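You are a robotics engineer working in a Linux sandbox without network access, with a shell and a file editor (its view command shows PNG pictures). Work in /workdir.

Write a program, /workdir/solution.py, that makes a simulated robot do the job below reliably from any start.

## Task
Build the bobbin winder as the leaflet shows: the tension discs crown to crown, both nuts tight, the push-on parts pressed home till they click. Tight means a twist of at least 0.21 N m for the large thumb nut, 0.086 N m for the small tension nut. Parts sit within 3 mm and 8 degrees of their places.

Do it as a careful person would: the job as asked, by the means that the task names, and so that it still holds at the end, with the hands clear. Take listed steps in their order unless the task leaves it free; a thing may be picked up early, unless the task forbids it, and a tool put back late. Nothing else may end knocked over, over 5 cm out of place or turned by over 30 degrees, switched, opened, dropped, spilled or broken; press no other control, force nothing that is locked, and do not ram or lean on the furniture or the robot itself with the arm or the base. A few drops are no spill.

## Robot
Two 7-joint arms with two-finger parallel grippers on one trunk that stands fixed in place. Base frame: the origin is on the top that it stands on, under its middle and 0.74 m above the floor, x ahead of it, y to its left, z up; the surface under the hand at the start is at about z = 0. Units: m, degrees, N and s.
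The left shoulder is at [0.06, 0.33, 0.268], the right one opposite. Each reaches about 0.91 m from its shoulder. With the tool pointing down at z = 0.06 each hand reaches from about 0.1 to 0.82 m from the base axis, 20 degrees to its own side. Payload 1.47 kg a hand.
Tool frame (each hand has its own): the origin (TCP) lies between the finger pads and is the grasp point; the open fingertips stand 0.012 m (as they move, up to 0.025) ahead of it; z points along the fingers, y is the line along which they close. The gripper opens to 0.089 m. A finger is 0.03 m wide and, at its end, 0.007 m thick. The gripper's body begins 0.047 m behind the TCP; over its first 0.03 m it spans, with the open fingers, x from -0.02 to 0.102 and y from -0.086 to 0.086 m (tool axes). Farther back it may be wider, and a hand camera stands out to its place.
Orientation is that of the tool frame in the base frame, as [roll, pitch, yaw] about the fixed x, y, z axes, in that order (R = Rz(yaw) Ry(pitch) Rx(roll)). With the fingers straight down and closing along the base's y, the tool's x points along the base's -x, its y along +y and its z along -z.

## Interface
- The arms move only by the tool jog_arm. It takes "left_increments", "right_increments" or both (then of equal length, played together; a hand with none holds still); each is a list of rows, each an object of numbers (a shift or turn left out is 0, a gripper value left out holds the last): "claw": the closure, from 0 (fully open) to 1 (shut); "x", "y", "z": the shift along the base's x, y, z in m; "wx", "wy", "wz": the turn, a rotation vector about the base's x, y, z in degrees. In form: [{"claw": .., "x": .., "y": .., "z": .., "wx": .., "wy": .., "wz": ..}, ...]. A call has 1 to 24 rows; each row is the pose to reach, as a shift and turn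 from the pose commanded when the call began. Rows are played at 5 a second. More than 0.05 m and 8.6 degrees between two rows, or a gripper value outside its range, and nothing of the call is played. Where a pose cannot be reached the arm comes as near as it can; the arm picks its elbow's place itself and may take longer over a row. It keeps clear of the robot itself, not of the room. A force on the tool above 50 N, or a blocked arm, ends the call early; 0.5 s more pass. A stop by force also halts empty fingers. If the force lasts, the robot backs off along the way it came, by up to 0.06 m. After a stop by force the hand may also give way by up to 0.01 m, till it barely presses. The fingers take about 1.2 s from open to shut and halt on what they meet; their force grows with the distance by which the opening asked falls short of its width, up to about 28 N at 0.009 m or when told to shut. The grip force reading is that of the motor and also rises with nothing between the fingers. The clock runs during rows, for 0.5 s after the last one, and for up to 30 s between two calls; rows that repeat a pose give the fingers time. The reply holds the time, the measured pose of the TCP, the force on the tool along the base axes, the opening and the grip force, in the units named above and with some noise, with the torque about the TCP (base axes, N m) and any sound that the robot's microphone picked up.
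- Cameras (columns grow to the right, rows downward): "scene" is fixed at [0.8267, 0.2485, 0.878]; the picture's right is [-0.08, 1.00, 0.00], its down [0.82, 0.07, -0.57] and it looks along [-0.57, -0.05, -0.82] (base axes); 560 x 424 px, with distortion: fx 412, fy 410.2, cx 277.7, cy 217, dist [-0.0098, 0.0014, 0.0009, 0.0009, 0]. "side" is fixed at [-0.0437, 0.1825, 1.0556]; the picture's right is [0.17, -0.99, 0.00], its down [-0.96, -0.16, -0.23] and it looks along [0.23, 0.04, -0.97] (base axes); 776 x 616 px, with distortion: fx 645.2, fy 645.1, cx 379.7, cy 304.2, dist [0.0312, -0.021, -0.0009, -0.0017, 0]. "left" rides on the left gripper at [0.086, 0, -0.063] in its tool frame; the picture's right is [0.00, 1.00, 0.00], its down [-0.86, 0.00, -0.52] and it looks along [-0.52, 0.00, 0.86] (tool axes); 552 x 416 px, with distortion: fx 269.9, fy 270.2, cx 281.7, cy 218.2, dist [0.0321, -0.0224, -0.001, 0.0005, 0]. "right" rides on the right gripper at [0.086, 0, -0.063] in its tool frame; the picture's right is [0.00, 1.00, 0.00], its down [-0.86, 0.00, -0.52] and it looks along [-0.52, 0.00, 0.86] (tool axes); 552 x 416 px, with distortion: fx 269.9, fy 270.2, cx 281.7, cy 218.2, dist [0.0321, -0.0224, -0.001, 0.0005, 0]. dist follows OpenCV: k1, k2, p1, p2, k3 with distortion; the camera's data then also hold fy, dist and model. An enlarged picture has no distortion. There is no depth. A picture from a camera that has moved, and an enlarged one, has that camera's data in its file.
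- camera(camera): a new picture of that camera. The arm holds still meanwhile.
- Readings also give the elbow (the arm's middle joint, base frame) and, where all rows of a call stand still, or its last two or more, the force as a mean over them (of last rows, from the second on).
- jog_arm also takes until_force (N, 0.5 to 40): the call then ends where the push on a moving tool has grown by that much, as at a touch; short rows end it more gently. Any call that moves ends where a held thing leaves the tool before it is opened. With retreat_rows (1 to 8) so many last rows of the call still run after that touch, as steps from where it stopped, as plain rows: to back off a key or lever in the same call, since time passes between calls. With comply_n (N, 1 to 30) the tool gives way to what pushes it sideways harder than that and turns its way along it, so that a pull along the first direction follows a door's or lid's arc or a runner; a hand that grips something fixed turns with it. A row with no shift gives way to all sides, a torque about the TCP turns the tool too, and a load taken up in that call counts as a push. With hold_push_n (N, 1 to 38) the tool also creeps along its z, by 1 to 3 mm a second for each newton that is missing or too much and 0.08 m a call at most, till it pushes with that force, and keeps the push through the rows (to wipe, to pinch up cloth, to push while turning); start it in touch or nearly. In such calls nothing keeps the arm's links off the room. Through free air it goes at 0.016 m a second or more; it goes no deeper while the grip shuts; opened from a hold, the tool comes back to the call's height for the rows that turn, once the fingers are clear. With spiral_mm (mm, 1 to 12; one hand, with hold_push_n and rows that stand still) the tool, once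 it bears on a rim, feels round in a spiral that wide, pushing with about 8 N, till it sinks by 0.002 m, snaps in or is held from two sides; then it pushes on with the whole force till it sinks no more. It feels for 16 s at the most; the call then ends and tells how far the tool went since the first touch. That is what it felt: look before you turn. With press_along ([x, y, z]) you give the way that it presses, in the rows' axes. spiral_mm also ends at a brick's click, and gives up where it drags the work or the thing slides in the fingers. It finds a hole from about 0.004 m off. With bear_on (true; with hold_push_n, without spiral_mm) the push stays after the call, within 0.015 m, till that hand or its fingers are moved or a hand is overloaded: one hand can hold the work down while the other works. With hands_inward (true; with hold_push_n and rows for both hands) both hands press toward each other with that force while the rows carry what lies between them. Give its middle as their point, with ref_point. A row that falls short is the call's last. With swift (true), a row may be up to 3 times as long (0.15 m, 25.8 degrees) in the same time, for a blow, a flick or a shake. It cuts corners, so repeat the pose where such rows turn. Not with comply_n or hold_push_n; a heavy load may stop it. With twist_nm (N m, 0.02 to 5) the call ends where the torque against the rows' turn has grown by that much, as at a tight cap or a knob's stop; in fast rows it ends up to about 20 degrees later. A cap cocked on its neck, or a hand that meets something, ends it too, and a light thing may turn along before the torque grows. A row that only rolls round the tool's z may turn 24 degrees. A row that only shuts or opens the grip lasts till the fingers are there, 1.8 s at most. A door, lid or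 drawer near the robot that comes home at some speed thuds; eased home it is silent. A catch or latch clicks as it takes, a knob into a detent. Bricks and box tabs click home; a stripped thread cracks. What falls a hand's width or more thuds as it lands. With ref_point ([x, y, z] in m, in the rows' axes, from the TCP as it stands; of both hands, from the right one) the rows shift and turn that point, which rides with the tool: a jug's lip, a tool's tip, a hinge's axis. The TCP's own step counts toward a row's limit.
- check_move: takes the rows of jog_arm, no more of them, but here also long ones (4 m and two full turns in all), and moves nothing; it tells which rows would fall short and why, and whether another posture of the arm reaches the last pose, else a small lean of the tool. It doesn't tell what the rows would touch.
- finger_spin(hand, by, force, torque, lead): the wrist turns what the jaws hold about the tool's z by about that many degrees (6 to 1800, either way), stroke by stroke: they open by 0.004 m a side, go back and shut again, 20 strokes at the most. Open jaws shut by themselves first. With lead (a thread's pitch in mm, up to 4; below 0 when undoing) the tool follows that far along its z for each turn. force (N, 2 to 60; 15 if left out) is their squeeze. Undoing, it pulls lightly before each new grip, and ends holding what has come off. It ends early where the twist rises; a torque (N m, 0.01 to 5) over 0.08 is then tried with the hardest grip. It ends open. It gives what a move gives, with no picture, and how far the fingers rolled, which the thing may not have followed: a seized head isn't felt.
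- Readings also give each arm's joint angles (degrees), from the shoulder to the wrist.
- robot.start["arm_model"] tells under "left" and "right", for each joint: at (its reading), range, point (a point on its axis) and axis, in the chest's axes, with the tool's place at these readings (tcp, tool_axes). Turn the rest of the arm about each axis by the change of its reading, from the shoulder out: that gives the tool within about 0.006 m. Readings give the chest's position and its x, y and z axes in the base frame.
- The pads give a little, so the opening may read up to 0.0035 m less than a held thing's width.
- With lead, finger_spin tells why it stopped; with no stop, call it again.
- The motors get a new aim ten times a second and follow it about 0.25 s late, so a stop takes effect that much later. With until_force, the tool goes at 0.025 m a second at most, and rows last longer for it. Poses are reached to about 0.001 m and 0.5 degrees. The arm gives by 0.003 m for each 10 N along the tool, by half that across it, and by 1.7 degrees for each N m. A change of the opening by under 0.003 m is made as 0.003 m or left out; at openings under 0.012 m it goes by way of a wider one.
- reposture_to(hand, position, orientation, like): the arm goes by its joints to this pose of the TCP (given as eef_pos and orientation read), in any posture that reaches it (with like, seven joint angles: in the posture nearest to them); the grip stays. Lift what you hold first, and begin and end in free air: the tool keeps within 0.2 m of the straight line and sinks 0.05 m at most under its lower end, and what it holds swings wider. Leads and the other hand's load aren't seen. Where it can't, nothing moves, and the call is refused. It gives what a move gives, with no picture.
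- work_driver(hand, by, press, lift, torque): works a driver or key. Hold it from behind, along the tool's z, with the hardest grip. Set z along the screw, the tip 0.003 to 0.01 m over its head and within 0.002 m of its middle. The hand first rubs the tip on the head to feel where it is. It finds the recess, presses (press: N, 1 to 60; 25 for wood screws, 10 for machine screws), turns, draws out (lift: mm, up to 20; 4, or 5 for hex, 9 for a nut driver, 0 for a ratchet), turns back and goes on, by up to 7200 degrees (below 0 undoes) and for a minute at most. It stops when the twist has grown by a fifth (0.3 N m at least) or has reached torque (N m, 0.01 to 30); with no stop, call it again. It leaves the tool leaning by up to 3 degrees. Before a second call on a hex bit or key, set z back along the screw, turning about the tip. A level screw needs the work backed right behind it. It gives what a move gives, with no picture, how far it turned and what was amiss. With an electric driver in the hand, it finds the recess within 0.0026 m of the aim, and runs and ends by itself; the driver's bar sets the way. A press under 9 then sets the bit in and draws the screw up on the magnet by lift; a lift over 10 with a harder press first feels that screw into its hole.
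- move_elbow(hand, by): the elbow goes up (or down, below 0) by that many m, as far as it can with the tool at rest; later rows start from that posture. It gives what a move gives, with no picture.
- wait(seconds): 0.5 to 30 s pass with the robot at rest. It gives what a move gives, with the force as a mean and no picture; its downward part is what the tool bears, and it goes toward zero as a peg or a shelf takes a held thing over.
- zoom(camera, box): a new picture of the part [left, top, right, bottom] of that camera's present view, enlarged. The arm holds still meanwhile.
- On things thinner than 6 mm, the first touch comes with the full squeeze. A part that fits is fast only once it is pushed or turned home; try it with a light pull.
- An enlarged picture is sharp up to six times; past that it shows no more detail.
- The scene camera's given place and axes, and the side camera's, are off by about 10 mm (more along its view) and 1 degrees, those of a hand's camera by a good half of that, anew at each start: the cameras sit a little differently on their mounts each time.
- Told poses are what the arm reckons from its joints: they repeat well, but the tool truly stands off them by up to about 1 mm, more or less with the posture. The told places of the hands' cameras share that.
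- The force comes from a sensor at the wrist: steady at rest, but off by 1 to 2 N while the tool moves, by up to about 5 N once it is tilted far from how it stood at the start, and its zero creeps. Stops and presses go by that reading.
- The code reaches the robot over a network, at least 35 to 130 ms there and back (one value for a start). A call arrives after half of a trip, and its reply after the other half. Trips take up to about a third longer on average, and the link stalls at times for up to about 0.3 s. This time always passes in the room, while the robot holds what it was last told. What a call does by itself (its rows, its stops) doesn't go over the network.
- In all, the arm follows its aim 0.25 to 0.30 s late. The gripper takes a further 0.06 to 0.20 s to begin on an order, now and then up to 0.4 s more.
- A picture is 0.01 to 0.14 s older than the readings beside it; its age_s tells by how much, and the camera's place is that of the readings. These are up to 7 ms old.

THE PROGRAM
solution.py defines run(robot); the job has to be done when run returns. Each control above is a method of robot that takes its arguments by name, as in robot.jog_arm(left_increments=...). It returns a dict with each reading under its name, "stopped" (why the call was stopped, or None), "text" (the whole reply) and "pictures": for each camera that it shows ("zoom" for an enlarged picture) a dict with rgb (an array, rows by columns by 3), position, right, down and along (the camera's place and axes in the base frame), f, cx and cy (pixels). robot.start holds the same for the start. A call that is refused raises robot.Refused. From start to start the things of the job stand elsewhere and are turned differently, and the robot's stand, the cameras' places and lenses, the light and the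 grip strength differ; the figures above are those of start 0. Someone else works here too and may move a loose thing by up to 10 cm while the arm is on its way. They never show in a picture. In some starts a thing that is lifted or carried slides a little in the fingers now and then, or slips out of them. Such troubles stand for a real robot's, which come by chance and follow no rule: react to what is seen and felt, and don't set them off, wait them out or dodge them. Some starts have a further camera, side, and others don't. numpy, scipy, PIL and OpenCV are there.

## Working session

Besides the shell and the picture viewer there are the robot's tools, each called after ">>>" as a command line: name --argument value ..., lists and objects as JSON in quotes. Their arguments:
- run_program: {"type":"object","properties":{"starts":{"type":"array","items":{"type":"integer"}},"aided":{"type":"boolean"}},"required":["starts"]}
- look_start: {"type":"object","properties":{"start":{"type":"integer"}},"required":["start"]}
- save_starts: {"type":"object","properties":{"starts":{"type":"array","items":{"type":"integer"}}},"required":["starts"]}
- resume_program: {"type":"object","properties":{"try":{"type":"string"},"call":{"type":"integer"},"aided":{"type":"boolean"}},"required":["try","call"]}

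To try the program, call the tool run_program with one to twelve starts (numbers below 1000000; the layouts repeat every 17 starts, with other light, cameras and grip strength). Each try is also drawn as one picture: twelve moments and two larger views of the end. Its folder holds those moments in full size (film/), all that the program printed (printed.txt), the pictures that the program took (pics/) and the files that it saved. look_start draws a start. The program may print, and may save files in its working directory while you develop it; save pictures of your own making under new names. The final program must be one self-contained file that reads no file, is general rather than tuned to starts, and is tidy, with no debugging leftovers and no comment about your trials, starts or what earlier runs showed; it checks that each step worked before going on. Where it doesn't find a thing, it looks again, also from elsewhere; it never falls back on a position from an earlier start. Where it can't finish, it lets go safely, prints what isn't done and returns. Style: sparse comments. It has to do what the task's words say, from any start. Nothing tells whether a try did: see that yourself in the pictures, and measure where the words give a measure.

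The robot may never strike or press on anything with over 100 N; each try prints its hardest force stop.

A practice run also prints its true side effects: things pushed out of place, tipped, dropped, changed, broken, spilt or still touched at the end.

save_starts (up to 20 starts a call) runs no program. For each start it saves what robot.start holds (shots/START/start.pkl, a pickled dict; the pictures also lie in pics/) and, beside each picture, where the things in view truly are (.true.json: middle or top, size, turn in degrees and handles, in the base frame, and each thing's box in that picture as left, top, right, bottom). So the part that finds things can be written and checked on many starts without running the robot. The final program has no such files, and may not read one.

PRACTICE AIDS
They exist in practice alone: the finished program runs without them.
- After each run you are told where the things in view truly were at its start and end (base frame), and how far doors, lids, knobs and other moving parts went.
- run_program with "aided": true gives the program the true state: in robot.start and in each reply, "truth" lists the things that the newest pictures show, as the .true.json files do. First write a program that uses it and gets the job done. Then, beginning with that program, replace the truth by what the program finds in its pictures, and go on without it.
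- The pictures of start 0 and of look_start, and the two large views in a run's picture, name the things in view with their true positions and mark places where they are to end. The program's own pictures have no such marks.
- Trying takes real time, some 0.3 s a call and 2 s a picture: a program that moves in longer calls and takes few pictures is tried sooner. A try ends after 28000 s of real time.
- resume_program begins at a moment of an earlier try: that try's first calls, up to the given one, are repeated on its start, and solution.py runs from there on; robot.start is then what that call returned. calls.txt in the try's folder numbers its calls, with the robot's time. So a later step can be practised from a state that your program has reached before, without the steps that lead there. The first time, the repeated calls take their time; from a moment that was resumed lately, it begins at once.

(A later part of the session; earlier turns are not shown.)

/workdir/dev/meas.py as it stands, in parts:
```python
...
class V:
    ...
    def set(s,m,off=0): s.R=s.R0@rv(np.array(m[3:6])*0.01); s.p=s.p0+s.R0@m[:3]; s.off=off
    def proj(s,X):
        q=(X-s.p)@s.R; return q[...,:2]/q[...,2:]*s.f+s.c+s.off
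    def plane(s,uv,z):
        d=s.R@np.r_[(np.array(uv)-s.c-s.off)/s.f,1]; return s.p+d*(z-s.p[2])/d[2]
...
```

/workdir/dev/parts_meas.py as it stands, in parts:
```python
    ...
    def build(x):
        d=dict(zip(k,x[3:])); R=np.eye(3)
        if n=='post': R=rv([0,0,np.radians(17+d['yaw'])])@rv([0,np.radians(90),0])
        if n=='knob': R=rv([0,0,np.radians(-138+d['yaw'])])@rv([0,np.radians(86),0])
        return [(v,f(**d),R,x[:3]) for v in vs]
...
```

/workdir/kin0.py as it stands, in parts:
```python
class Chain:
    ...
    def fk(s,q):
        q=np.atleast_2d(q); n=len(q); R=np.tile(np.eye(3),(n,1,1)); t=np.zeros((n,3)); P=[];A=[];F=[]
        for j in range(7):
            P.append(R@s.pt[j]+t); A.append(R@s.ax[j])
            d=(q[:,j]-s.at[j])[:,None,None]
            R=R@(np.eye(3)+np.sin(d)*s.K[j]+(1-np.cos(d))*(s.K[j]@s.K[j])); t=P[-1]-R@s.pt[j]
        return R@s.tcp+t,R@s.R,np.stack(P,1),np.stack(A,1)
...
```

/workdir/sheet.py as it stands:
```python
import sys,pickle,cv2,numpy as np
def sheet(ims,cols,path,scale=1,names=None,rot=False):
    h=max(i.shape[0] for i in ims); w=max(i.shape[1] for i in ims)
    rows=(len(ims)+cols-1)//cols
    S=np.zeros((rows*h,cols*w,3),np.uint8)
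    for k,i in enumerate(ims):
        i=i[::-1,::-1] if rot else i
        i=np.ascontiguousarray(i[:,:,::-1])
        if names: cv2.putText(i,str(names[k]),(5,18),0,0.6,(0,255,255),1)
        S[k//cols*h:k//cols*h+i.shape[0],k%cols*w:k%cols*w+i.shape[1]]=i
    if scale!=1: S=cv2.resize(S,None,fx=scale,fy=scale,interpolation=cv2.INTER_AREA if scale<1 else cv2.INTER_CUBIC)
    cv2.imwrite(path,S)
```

>>> run_program --starts '[3]'

```text
start 3: the program ran to its end; ended at 64 s after 54 calls; force stops 0; side effects: none; picture: runs/006_start3/film.png
truly, at the start (base frame, m): axle bush middle [0.417, 0.122, 0.012], turned 162.0 degrees; drive wheel middle [0.417, 0.393, 0.013], turned -12.0 degrees; flat washer middle [0.28, 0.01, 0.021], turned -90.0 degrees; bobbin spindle middle [0.445, 0.254, 0.018], turned 60.0 degrees; steel bobbin middle [0.501, 0.179, 0.006], turned -55.0 degrees; tension disc middle [0.28, -0.045, 0.022], turned -90.0 degrees; tension disc middle [0.28, -0.1, 0.022], turned -90.0 degrees; tension spring middle [0.324, -0.058, 0.019], turned -79.0 degrees; felt pad middle [0.335, 0.01, 0.022], turned -90.0 degrees; mint thread spool middle [0.489, 0.089, 0.028], turned 119.0 degrees; large thumb nut middle [0.281, 0.552, 0.008], turned -81.0 degrees; crank knob middle [0.174, 0.341, 0.01], turned -138.0 degrees; rubber tyre middle [0.335, -0.1, 0.024], turned -90.0 degrees; small tension nut middle [0.322, 0.416, 0.006], turned -7.0 degrees; guide post middle [0.459, -0.041, 0.007], turned 17.0 degrees; spool pin middle [0.39, 0.01, 0.047], turned -90.0 degrees
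truly, at the end (base frame, m): axle bush middle [0.417, 0.122, 0.012], turned 162.0 degrees; drive wheel middle [0.417, 0.393, 0.013], turned -12.0 degrees; flat washer middle [0.28, 0.01, 0.021], turned -90.0 degrees; bobbin spindle middle [0.445, 0.254, 0.018], turned 60.0 degrees; steel bobbin middle [0.501, 0.179, 0.006], turned -55.0 degrees; tension disc middle [0.28, -0.045, 0.022], turned -90.0 degrees; tension disc middle [0.28, -0.1, 0.022], turned -90.0 degrees; tension spring middle [0.324, -0.058, 0.019], turned -79.0 degrees; felt pad middle [0.335, 0.01, 0.022], turned -90.0 degrees; mint thread spool middle [0.489, 0.089, 0.028], turned 119.0 degrees; large thumb nut middle [0.281, 0.552, 0.008], turned -81.0 degrees; crank knob middle [0.174, 0.341, 0.01], turned -138.0 degrees; rubber tyre middle [0.335, -0.1, 0.024], turned -90.0 degrees; small tension nut middle [0.322, 0.416, 0.006], turned -7.0 degrees; guide post middle [0.459, -0.041, 0.007], turned 17.0 degrees; spool pin middle [0.39, 0.01, 0.047], turned -90.0 degrees
robot's body; short by 0.006 m and 0.0 degrees; no clear posture reaches the last pose from here; it does with the tool turned by [15.0, 0.0, 0.0] degrees about the base axes)"} right hand would fall short: row 2 (row 2: the arm would meet the robot's body; short by 0.006 m and 0.0 degrees; no clear posture reaches the last pose from here; it does with the tool turned by [15.0, 0.0, 0.0] degrees about the base axes)
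180 [0.0, -0.06, 0.045] {'stopped': None, 'right hand would fall short': "row 1, 2 (row 1: the arm would meet the robot's body; short by 0.004 m and 0.0 degrees; no clear posture reaches the last pose from here)"} right hand would fall short: row 1, 2 (row 1: the arm would meet the robot's body; short by 0.004 m and 0.0 degrees; no clear posture reaches the last pose from here)
rep right [ 0.25 -0.05  0.2 ] dq 91.0 dt 2.8 want [ 55.9 -23.9  -0.  145.   -0.   59.  -34.1] diff [-0.6  0.   0.5  0.   0.2 -0.1 -0.3] err [ 0.4  0.1 -0.2] None
-90 [0.092, -0.021, 0.045] {'stopped': None, 'right hand would fall short': "row 2 (row 2: the arm would meet the robot's body; short by 0.007 m and 0.0 degrees; no clear posture reaches the last pose from here; it does with the tool turned by [0.0, 15.0, 0.0] degrees about the base axes)"} right hand would fall short: row 2 (row 2: the arm would meet the robot's body; short by 0.007 m and 0.0 degrees; no clear posture reaches the last pose from here; it does with the tool turned by [0.0, 15.0, 0.0] degrees about the base axes)
-90 [0.08, -0.04, 0.045] {'stopped': None, 'every row is in reach': ''} every row is in reach
-90 [0.021, -0.092, 0.045] {'stopped': None, 'right hand would fall short': "row 2 (row 2: the arm would meet the robot's body; short by 0.031 m and 0.0 degrees; no clear posture reaches the last pose from here; it does with the tool turned by [0.0, 15.0, 0.0] degrees about the base axes)"} right hand would fall short: row 2 (row 2: the arm would meet the robot's body; short by 0.031 m and 0.0 degrees; no clear posture reaches the last pose from here; it does with the tool turned by [0.0, 15.0, 0.0] degrees about the base axes)
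-90 [0.0, -0.06, 0.045] {'stopped': None, 'right hand would fall short': "row 2 (row 2: the arm would meet the robot's body; short by 0.073 m and 0.0 degrees; no clear posture reaches the last pose from here)"} right hand would fall short: row 2 (row 2: the arm would meet the robot's body; short by 0.073 m and 0.0 degrees; no clear posture reaches the last pose from here)
```

```bash
cd /workdir; R=$(ls -d runs/* | tail -1); cut -c1-420 $R/printed.txt | head -14; python3 -c "
from sheet import *
o=pickle.load(open('$R/out.pkl','rb'))
n=[k for k in o if k not in('mastw1','mastw2')]
sheet([o[k]['rgb'] for k in n],3,'v/a.png',names=n,rot=True)
"
```

```text
rep right [ 0.35 -0.3   0.3 ] dq 307.0 dt 6.8 want [  5.9 -37.2   0.  137.7   0.   79.5 165.9] diff [-2.6 -0.   1.9  0.   1.2  0.1 -1.4] err [-0.5 -0.3  0. ] None
rep left [0.112 0.133 0.26 ] dq 258.0 dt 5.8 want [ 69.1 -69.2  -9.8 161.2   8.   79.7 114.1] diff [ 2.8 -0.3 -1.7  0.1 -2.  -0.3  2.1] err [ 0.2 -0.  -0.3] None
rep left [0.09  0.033 0.307] dq 34.0 dt 1.6 want [ 84.8 -35.4   0.3 135.3  -1.   80.3 105.2] diff [-1.5 -0.   1.1  0.1  0.7 -0.1 -0.7] err [-0.   0.  -0.1] None
rep left [0.027 0.075 0.281] dq 63.0 dt 2.0 want [ 97.1 -43.9   0.3 144.4  -0.   80.7 167.3] diff [-5.4 -0.3  3.9 -0.   2.7  0.  -3.1] err [-0.3 -0.   0.3] None
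rep left [0.4  0.15 0.2 ] dq 316.0 dt 7.1 want [ 2.820e+01 -1.440e+01 -3.000e-01  1.368e+02 -1.000e-01  5.760e+01
 -1.521e+02] diff [ 3.2  0.  -3.1 -0.  -0.7 -0.   0.5] err [-0.2  0.4 -0.6] None
rep right [ 0.38  -0.119  0.412] dq 60.0 dt 1.9 want [ 35.2 -31.4 -16.6 125.1  29.   72.9 104.2] diff [ 0.5 -0.2 -0.4  0.1 -0.2 -0.2  0.2] err [ 0.4 -0.1  0.5] None
rep left [0.4  0.15 0.2 ] dq 4.0 dt 0.8 want [  27.9  -14.4   -0.   136.8   -0.    57.6 -152.1] diff [ 0.2  0.  -0.3 -0.   0.1 -0.  -0.2] err [-0.1  0.5 -0.4] None
rep left [0.4  0.15 0.2 ] dq 90.0 dt 2.6 want [ 27.9 -14.4   0.  136.8   0.   57.6 -62.1] diff [-1.5 -0.1  1.4  0.2  0.5 -0.1 -0.3] err [-0.4  0.1 -0.4] None
rep left [0.35 0.5  0.25] dq 212.0 dt 5.0 want [-30.4 -27.   -0.  138.9  -0.   68.1 149.6] diff [-1.6  0.   1.3 -0.   0.8  0.  -0.7] err [0.4 0.  0. ] None
no ik [0.25, -0.1, 0.2]
rep right [ 0.25 -0.05  0.2 ] dq 228.0 dt 5.2 want [  55.8  -23.9    0.   145.     0.    59.  -124.2] diff [ 0.9  0.1 -0.8 -0.2 -0.5  0.1  0.6] err [0.5 0.4 0.5] None
0 [0.092, -0.021, 0.045] {'stopped': None, 'right hand would fall short': "row 2 (row 2: the arm would meet the robot's body; short by 0.1 m and 0.0 degrees; no clear posture reaches the last pose from here; it does with the tool turned by [0.0, 15.0, 0.0] degrees about the base axes)"} right hand would fall short: row 2 (row 2: the arm would meet the robot's body; short by 0.1 m and 0.0 degrees; no clear posture rea
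0 [0.08, -0.04, 0.045] {'stopped': None, 'every row is in reach': ''} every row is in reach
```

View /workdir/v/a.png

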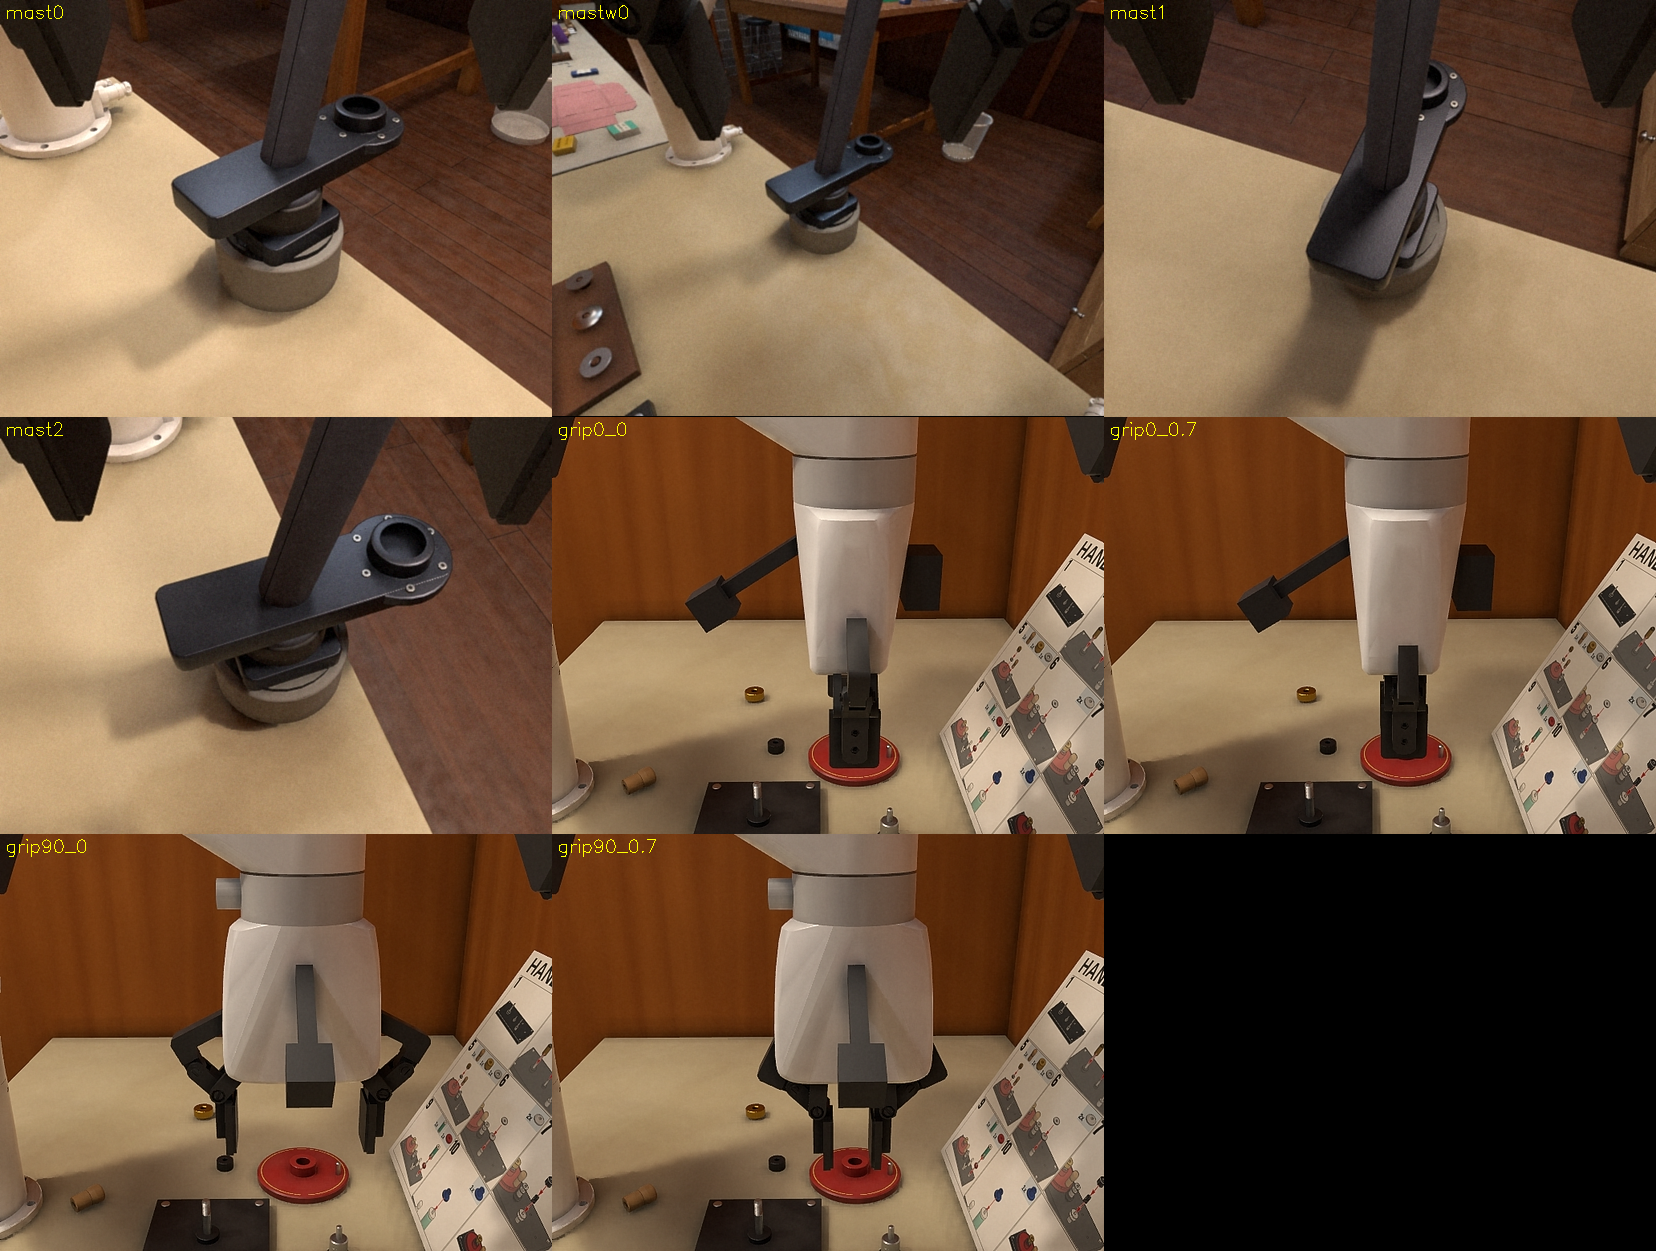

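```bash
cd /workdir/dev; grep -v '^rep' ../runs/006_start3/printed.txt | sed -E 's/\{.*\} //; s/right hand would fall short//; s/the arm would meet the robot.s body; //; s/no clear posture reaches the last pose from here//; s/degrees about the base axes//' | cut -c1-150; cat > mast.py <<'E'
from meas import *
np.set_printoptions(precision=1,suppress=True,linewidth=150)
b=pickle.load(open('ba2.pkl','rb')); o=pickle.load(open('/workdir/runs/006_start3/out.pkl','rb'))
vs={}
for k,p in o.items(): vs[k]=V(p); vs[k].set(b[:6] if p['hand']=='left' else b[6:12])
f=lambda u:np.array([551-u[0],415-u[1]])
def tri(name,**c): print(name,least_squares(lambda p:np.concatenate([vs[k].proj(p)-f(u) for k,u in c.items()]),[0,0,60]).x)
tri('frontL',mast0=(173,179),mast1=(205,255),mast2=(157,172))
tri('frontR',mast0=(212,219),mast1=(281,281),mast2=(176,243))
tri('frontRlow',mast0=(214,239),mast2=(180,255))
tri('cup',mast0=(356,105),mast1=(322,80),mast2=(402,121))
tri('pole foot',mast0=(285,160),mast1=(290,181),mast2=(284,178))
print('base',vs['mast0'].plane(f((280,311)),0),vs['mast2'].plane(f((280,307)),0))
for k in ('grip0_0','grip90_0','grip90_0.7'):
    v=vs[k]; p,R=o[k]['other']; p=p*1000
    def pl(u,off=0):
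        d=v.R@np.r_[(f(u)-v.c)/v.f,1]; X=v.p+d*(p[1]+off-v.p[1])/d[1]; return (X-p)@R
    pts={'grip0_0':[(133,187),(155,215),(189,187),(165,158),(245,120),(350,128),(390,130),(390,192),(350,192),(258,255),(335,255),(243,92),(364,92),(240,40),(365,40)],
    'grip90_0':[(171,207),(190,250),(215,270),(217,303),(227,320),(236,320),(223,240),(224,110),(380,110),(380,240),(430,207),(216,60)],
    'grip90_0.7':[(205,241),(222,208),(255,275),(262,318),(270,334),(280,334),(396,241)]}[k]
    print(k,[tuple(int(round(t)) for t in pl(u)) for u in pts])
# pole from scene cameras
import json
ims=[]
for i,c in ((3,'scene'),(9,'scene'),(16,'scene'),(14,'scene'),(0,'side'),(7,'scene'),(4,'side'),(13,'side'),(5,'side')):
    s=pickle.load(open(f'/workdir/shots/{i}/start.pkl','rb')); v=V(s['pictures'][c]); im=v.rgb.copy()
    for z in range(0,900,50):
        u=v.proj(np.array([0,0,z])); 
        if ((np.array([0,0,z])-v.p)@v.R)[2]>0 and abs(u).max()<3000: cv2.circle(im,tuple(int(t) for t in u),3,(0,255,0),-1)
    ims.append(cv2.resize(im,(480,370)))
sheet(ims,3,'/workdir/v/a.png')
E
python3 mast.py
```

```text
 -1.521e+02] diff [ 3.2  0.  -3.1 -0.  -0.7 -0.   0.5] err [-0.2  0.4 -0.6] None
no ik [0.25, -0.1, 0.2]
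0 [0.092, -0.021, 0.045] : row 2 (row 2: short by 0.1 m and 0.0 degrees; ; it does with the tool turned by [0.0, 15.0, 0.0] )
0 [0.08, -0.04, 0.045] every row is in reach
0 [0.021, -0.092, 0.045] : row 2 (row 2: short by 0.007 m and 0.0 degrees; ; it does with the tool turned by [0.0, 15.0, 0.0] )
0 [0.0, -0.06, 0.045] : row 1, 2 (row 1: short by 0.011 m and 0.0 degrees; )
45 [0.092, -0.021, 0.045] every row is in reach
45 [0.08, -0.04, 0.045] : row 2 (row 2: short by 0.009 m and 0.0 degrees; ; it does with the tool turned by [-11.0, 11.0, 0.0] )
45 [0.021, -0.092, 0.045] every row is in reach
45 [0.0, -0.06, 0.045] : row 1, 2 (row 1: short by 0.04 m and 0.0 degrees; )
90 [0.092, -0.021, 0.045] : row 2 (row 2: short by 0.007 m and 0.0 degrees; ; it does with the tool turned by [-11.0, 11.0, 0.0] )
90 [0.08, -0.04, 0.045] every row is in reach
90 [0.021, -0.092, 0.045] every row is in reach
90 [0.0, -0.06, 0.045] : row 2 (row 2: short by 0.104 m and 0.0 degrees; )
135 [0.092, -0.021, 0.045] every row is in reach
135 [0.08, -0.04, 0.045] every row is in reach
135 [0.021, -0.092, 0.045] every row is in reach
135 [0.0, -0.06, 0.045] : row 1, 2 (row 1: short by 0.012 m and 0.0 degrees; )
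180 [0.092, -0.021, 0.045] every row is in reach
180 [0.08, -0.04, 0.045] every row is in reach
180 [0.021, -0.092, 0.045] : row 2 (row 2: short by 0.006 m and 0.0 degrees; ; it does with the tool turned by [15.0, 0.0, 0.0] )
180 [0.0, -0.06, 0.045] : row 1, 2 (row 1: short by 0.004 m and 0.0 degrees; )
-90 [0.092, -0.021, 0.045] : row 2 (row 2: short by 0.007 m and 0.0 degrees; ; it does with the tool turned by [0.0, 15.0, 0.0] )
-90 [0.08, -0.04, 0.045] every row is in reach
-90 [0.021, -0.092, 0.045] : row 2 (row 2: short by 0.031 m and 0.0 degrees; ; it does with the tool turned by [0.0, 15.0, 0.0] )
-90 [0.0, -0.06, 0.045] : row 2 (row 2: short by 0.073 m and 0.0 degrees; )
frontL [ 71.1 -22.2 107.2]
frontR [ 72.   26.6 106.7]
frontRlow [72.1 25.9 89.9]
cup [-77.    2.  121.7]
pole foot [  1.    7.5 106.9]
base [30.  38.8  0. ] [15.4 48.5  0. ]
grip0_0 [(111, 0, -80), (98, 0, -60), (74, 0, -80), (89, 0, -100), (36, 0, -125), (-32, 0, -119), (-58, 0, -117), (-60, 0, -75), (-33, 0, -75), (29, 0, -29), (-25, 0, -29), (37, 0, -142), (-40, 0, -142), (38, 0, -174), (-39, 0, -174)]
grip90_0 [(0, 87, -66), (0, 76, -34), (0, 59, -19), (0, 59, 8), (0, 52, 22), (0, 46, 22), (0, 53, -41), (0, 49, -131), (0, -50, -130), (0, -55, -40), (0, -88, -64), (0, 53, -162)]
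grip90_0.7 [(0, 65, -41), (0, 53, -65), (0, 31, -14), (0, 27, 20), (0, 21, 34), (0, 14, 34), (0, -66, -39)]
```

View /workdir/v/a.png

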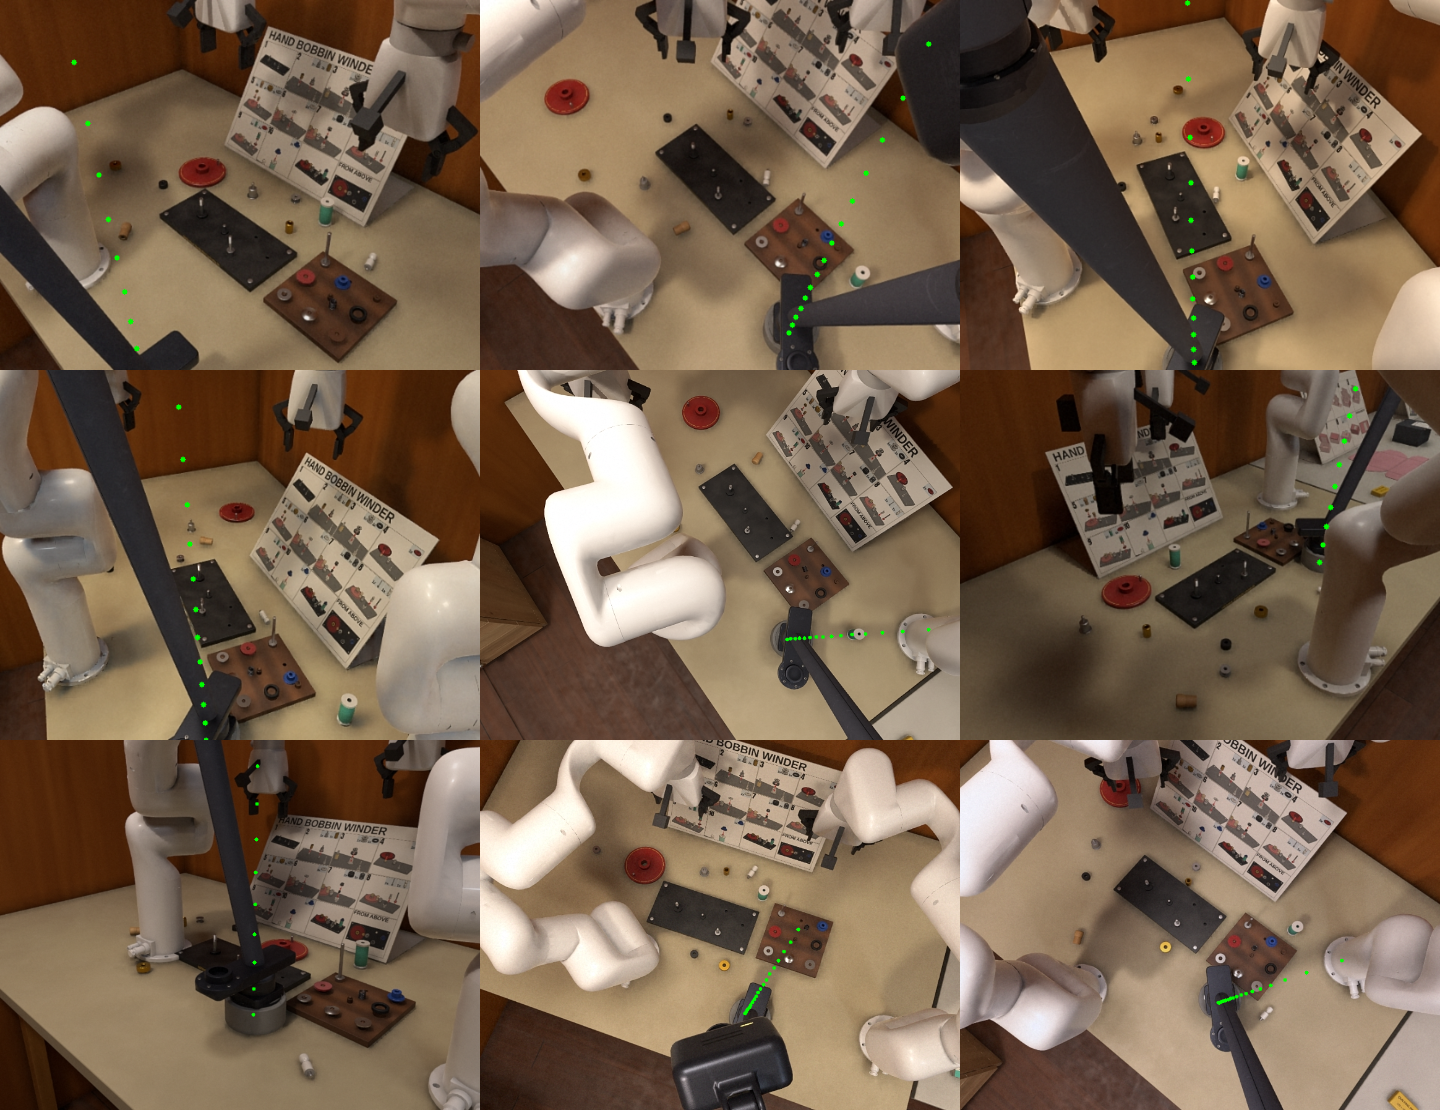

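```bash
cd /workdir
cat > dev/armfit.py <<'E'
from meas import *
exec(open('/workdir/kin0.py').read())
ims=[]
def spheres(C,q):
    tp,tR,P,A=C.fk(q); P=P[0]*1000; A=A[0]; S,E,W,F=P[1],P[3],P[5],P[6]; z=tR[0][:,2]
    up=(P[2]-S)/np.linalg.norm(P[2]-S); fw=A[4]*np.sign(A[4]@(W-E)); K=W-fw*342.5
    out=[(S*[1,1,0]+[0,0,h],50) for h in (30,90,150)]+[(S+A[1]*k,52) for k in (-45,0,45)]+[(S+up*k,48) for k in (100,150,200,240)]
    out+=[(E+A[3]*k,46) for k in (-42,0,42)]+[(W-fw*k,42) for k in (300,250,200,150,100)]+[(W+A[5]*k,42) for k in (-38,0,38)]+[(F-z*k,42) for k in (25,70,105)]
    return out
for i,c in ((3,'scene'),(12,'scene'),(4,'scene'),(13,'side'),(5,'side'),(0,'side')):
    s=pickle.load(open(f'/workdir/shots/{i}/start.pkl','rb')); v=V(s['pictures'][c]); im=v.rgb.copy()
    for h in ('left','right'):
        C=Chain(s,h)
        for k,(p,r) in enumerate(spheres(C,np.radians(s[h+'_joint angles']))):
            d=((p-v.p)@v.R)[2]
            if d>100: cv2.circle(im,tuple(int(t) for t in v.proj(p)),int(r*v.f/d),(255,0,0) if k in (5,12,20) else (0,200,0),1)
    for z in range(100,900,60):
        p=np.array([-0.3*(z-100),0,z]); d=((p-v.p)@v.R)[2]
        if d>100: cv2.circle(im,tuple(int(t) for t in v.proj(p)),int(20*v.f/d),(0,200,255),1)
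    ims.append(cv2.resize(im,(560,430)))
sheet(ims,3,'/workdir/v/a.png')
for h in ('left','right'):
    tp,tR,P,A=Chain(s,h).fk(np.zeros(7)); print(h,tp.round(3),tR.round(2),P.round(3),A.round(2),sep='\n')
E
cd dev; python3 armfit.py | tr '\n' ' '
```

```text
left [[-0.041  0.33   1.15 ]] [[[-1. -0. -0.]   [ 0. -1. -0.]   [-0. -0.  1.]]] [[[ 0.06   0.33   0.268]   [ 0.06   0.33   0.268]   [ 0.06   0.33   0.561]   [ 0.113  0.33   0.561]   [ 0.035  0.33   0.904]   [ 0.035  0.33   0.904]   [-0.041  0.33   1.001]]] [[[ 0.  0. -1.]   [-0.  1.  0.]   [ 0. -0. -1.]   [ 0.  1.  0.]   [ 0. -0. -1.]   [ 0.  1.  0.]   [ 0.  0. -1.]]] right [[-0.041 -0.33   1.15 ]] [[[-1.  0.  0.]   [-0. -1.  0.]   [ 0.  0.  1.]]] [[[ 0.06  -0.33   0.268]   [ 0.06  -0.33   0.268]   [ 0.06  -0.33   0.561]   [ 0.113 -0.33   0.561]   [ 0.035 -0.33   0.904]   [ 0.035 -0.33   0.904]   [-0.041 -0.33   1.001]]] [[[ 0.  0.  1.]   [ 0.  1.  0.]   [ 0.  0.  1.]   [ 0.  1. -0.]   [ 0.  0.  1.]   [ 0.  1. -0.]   [ 0.  0.  1.]]] 
```

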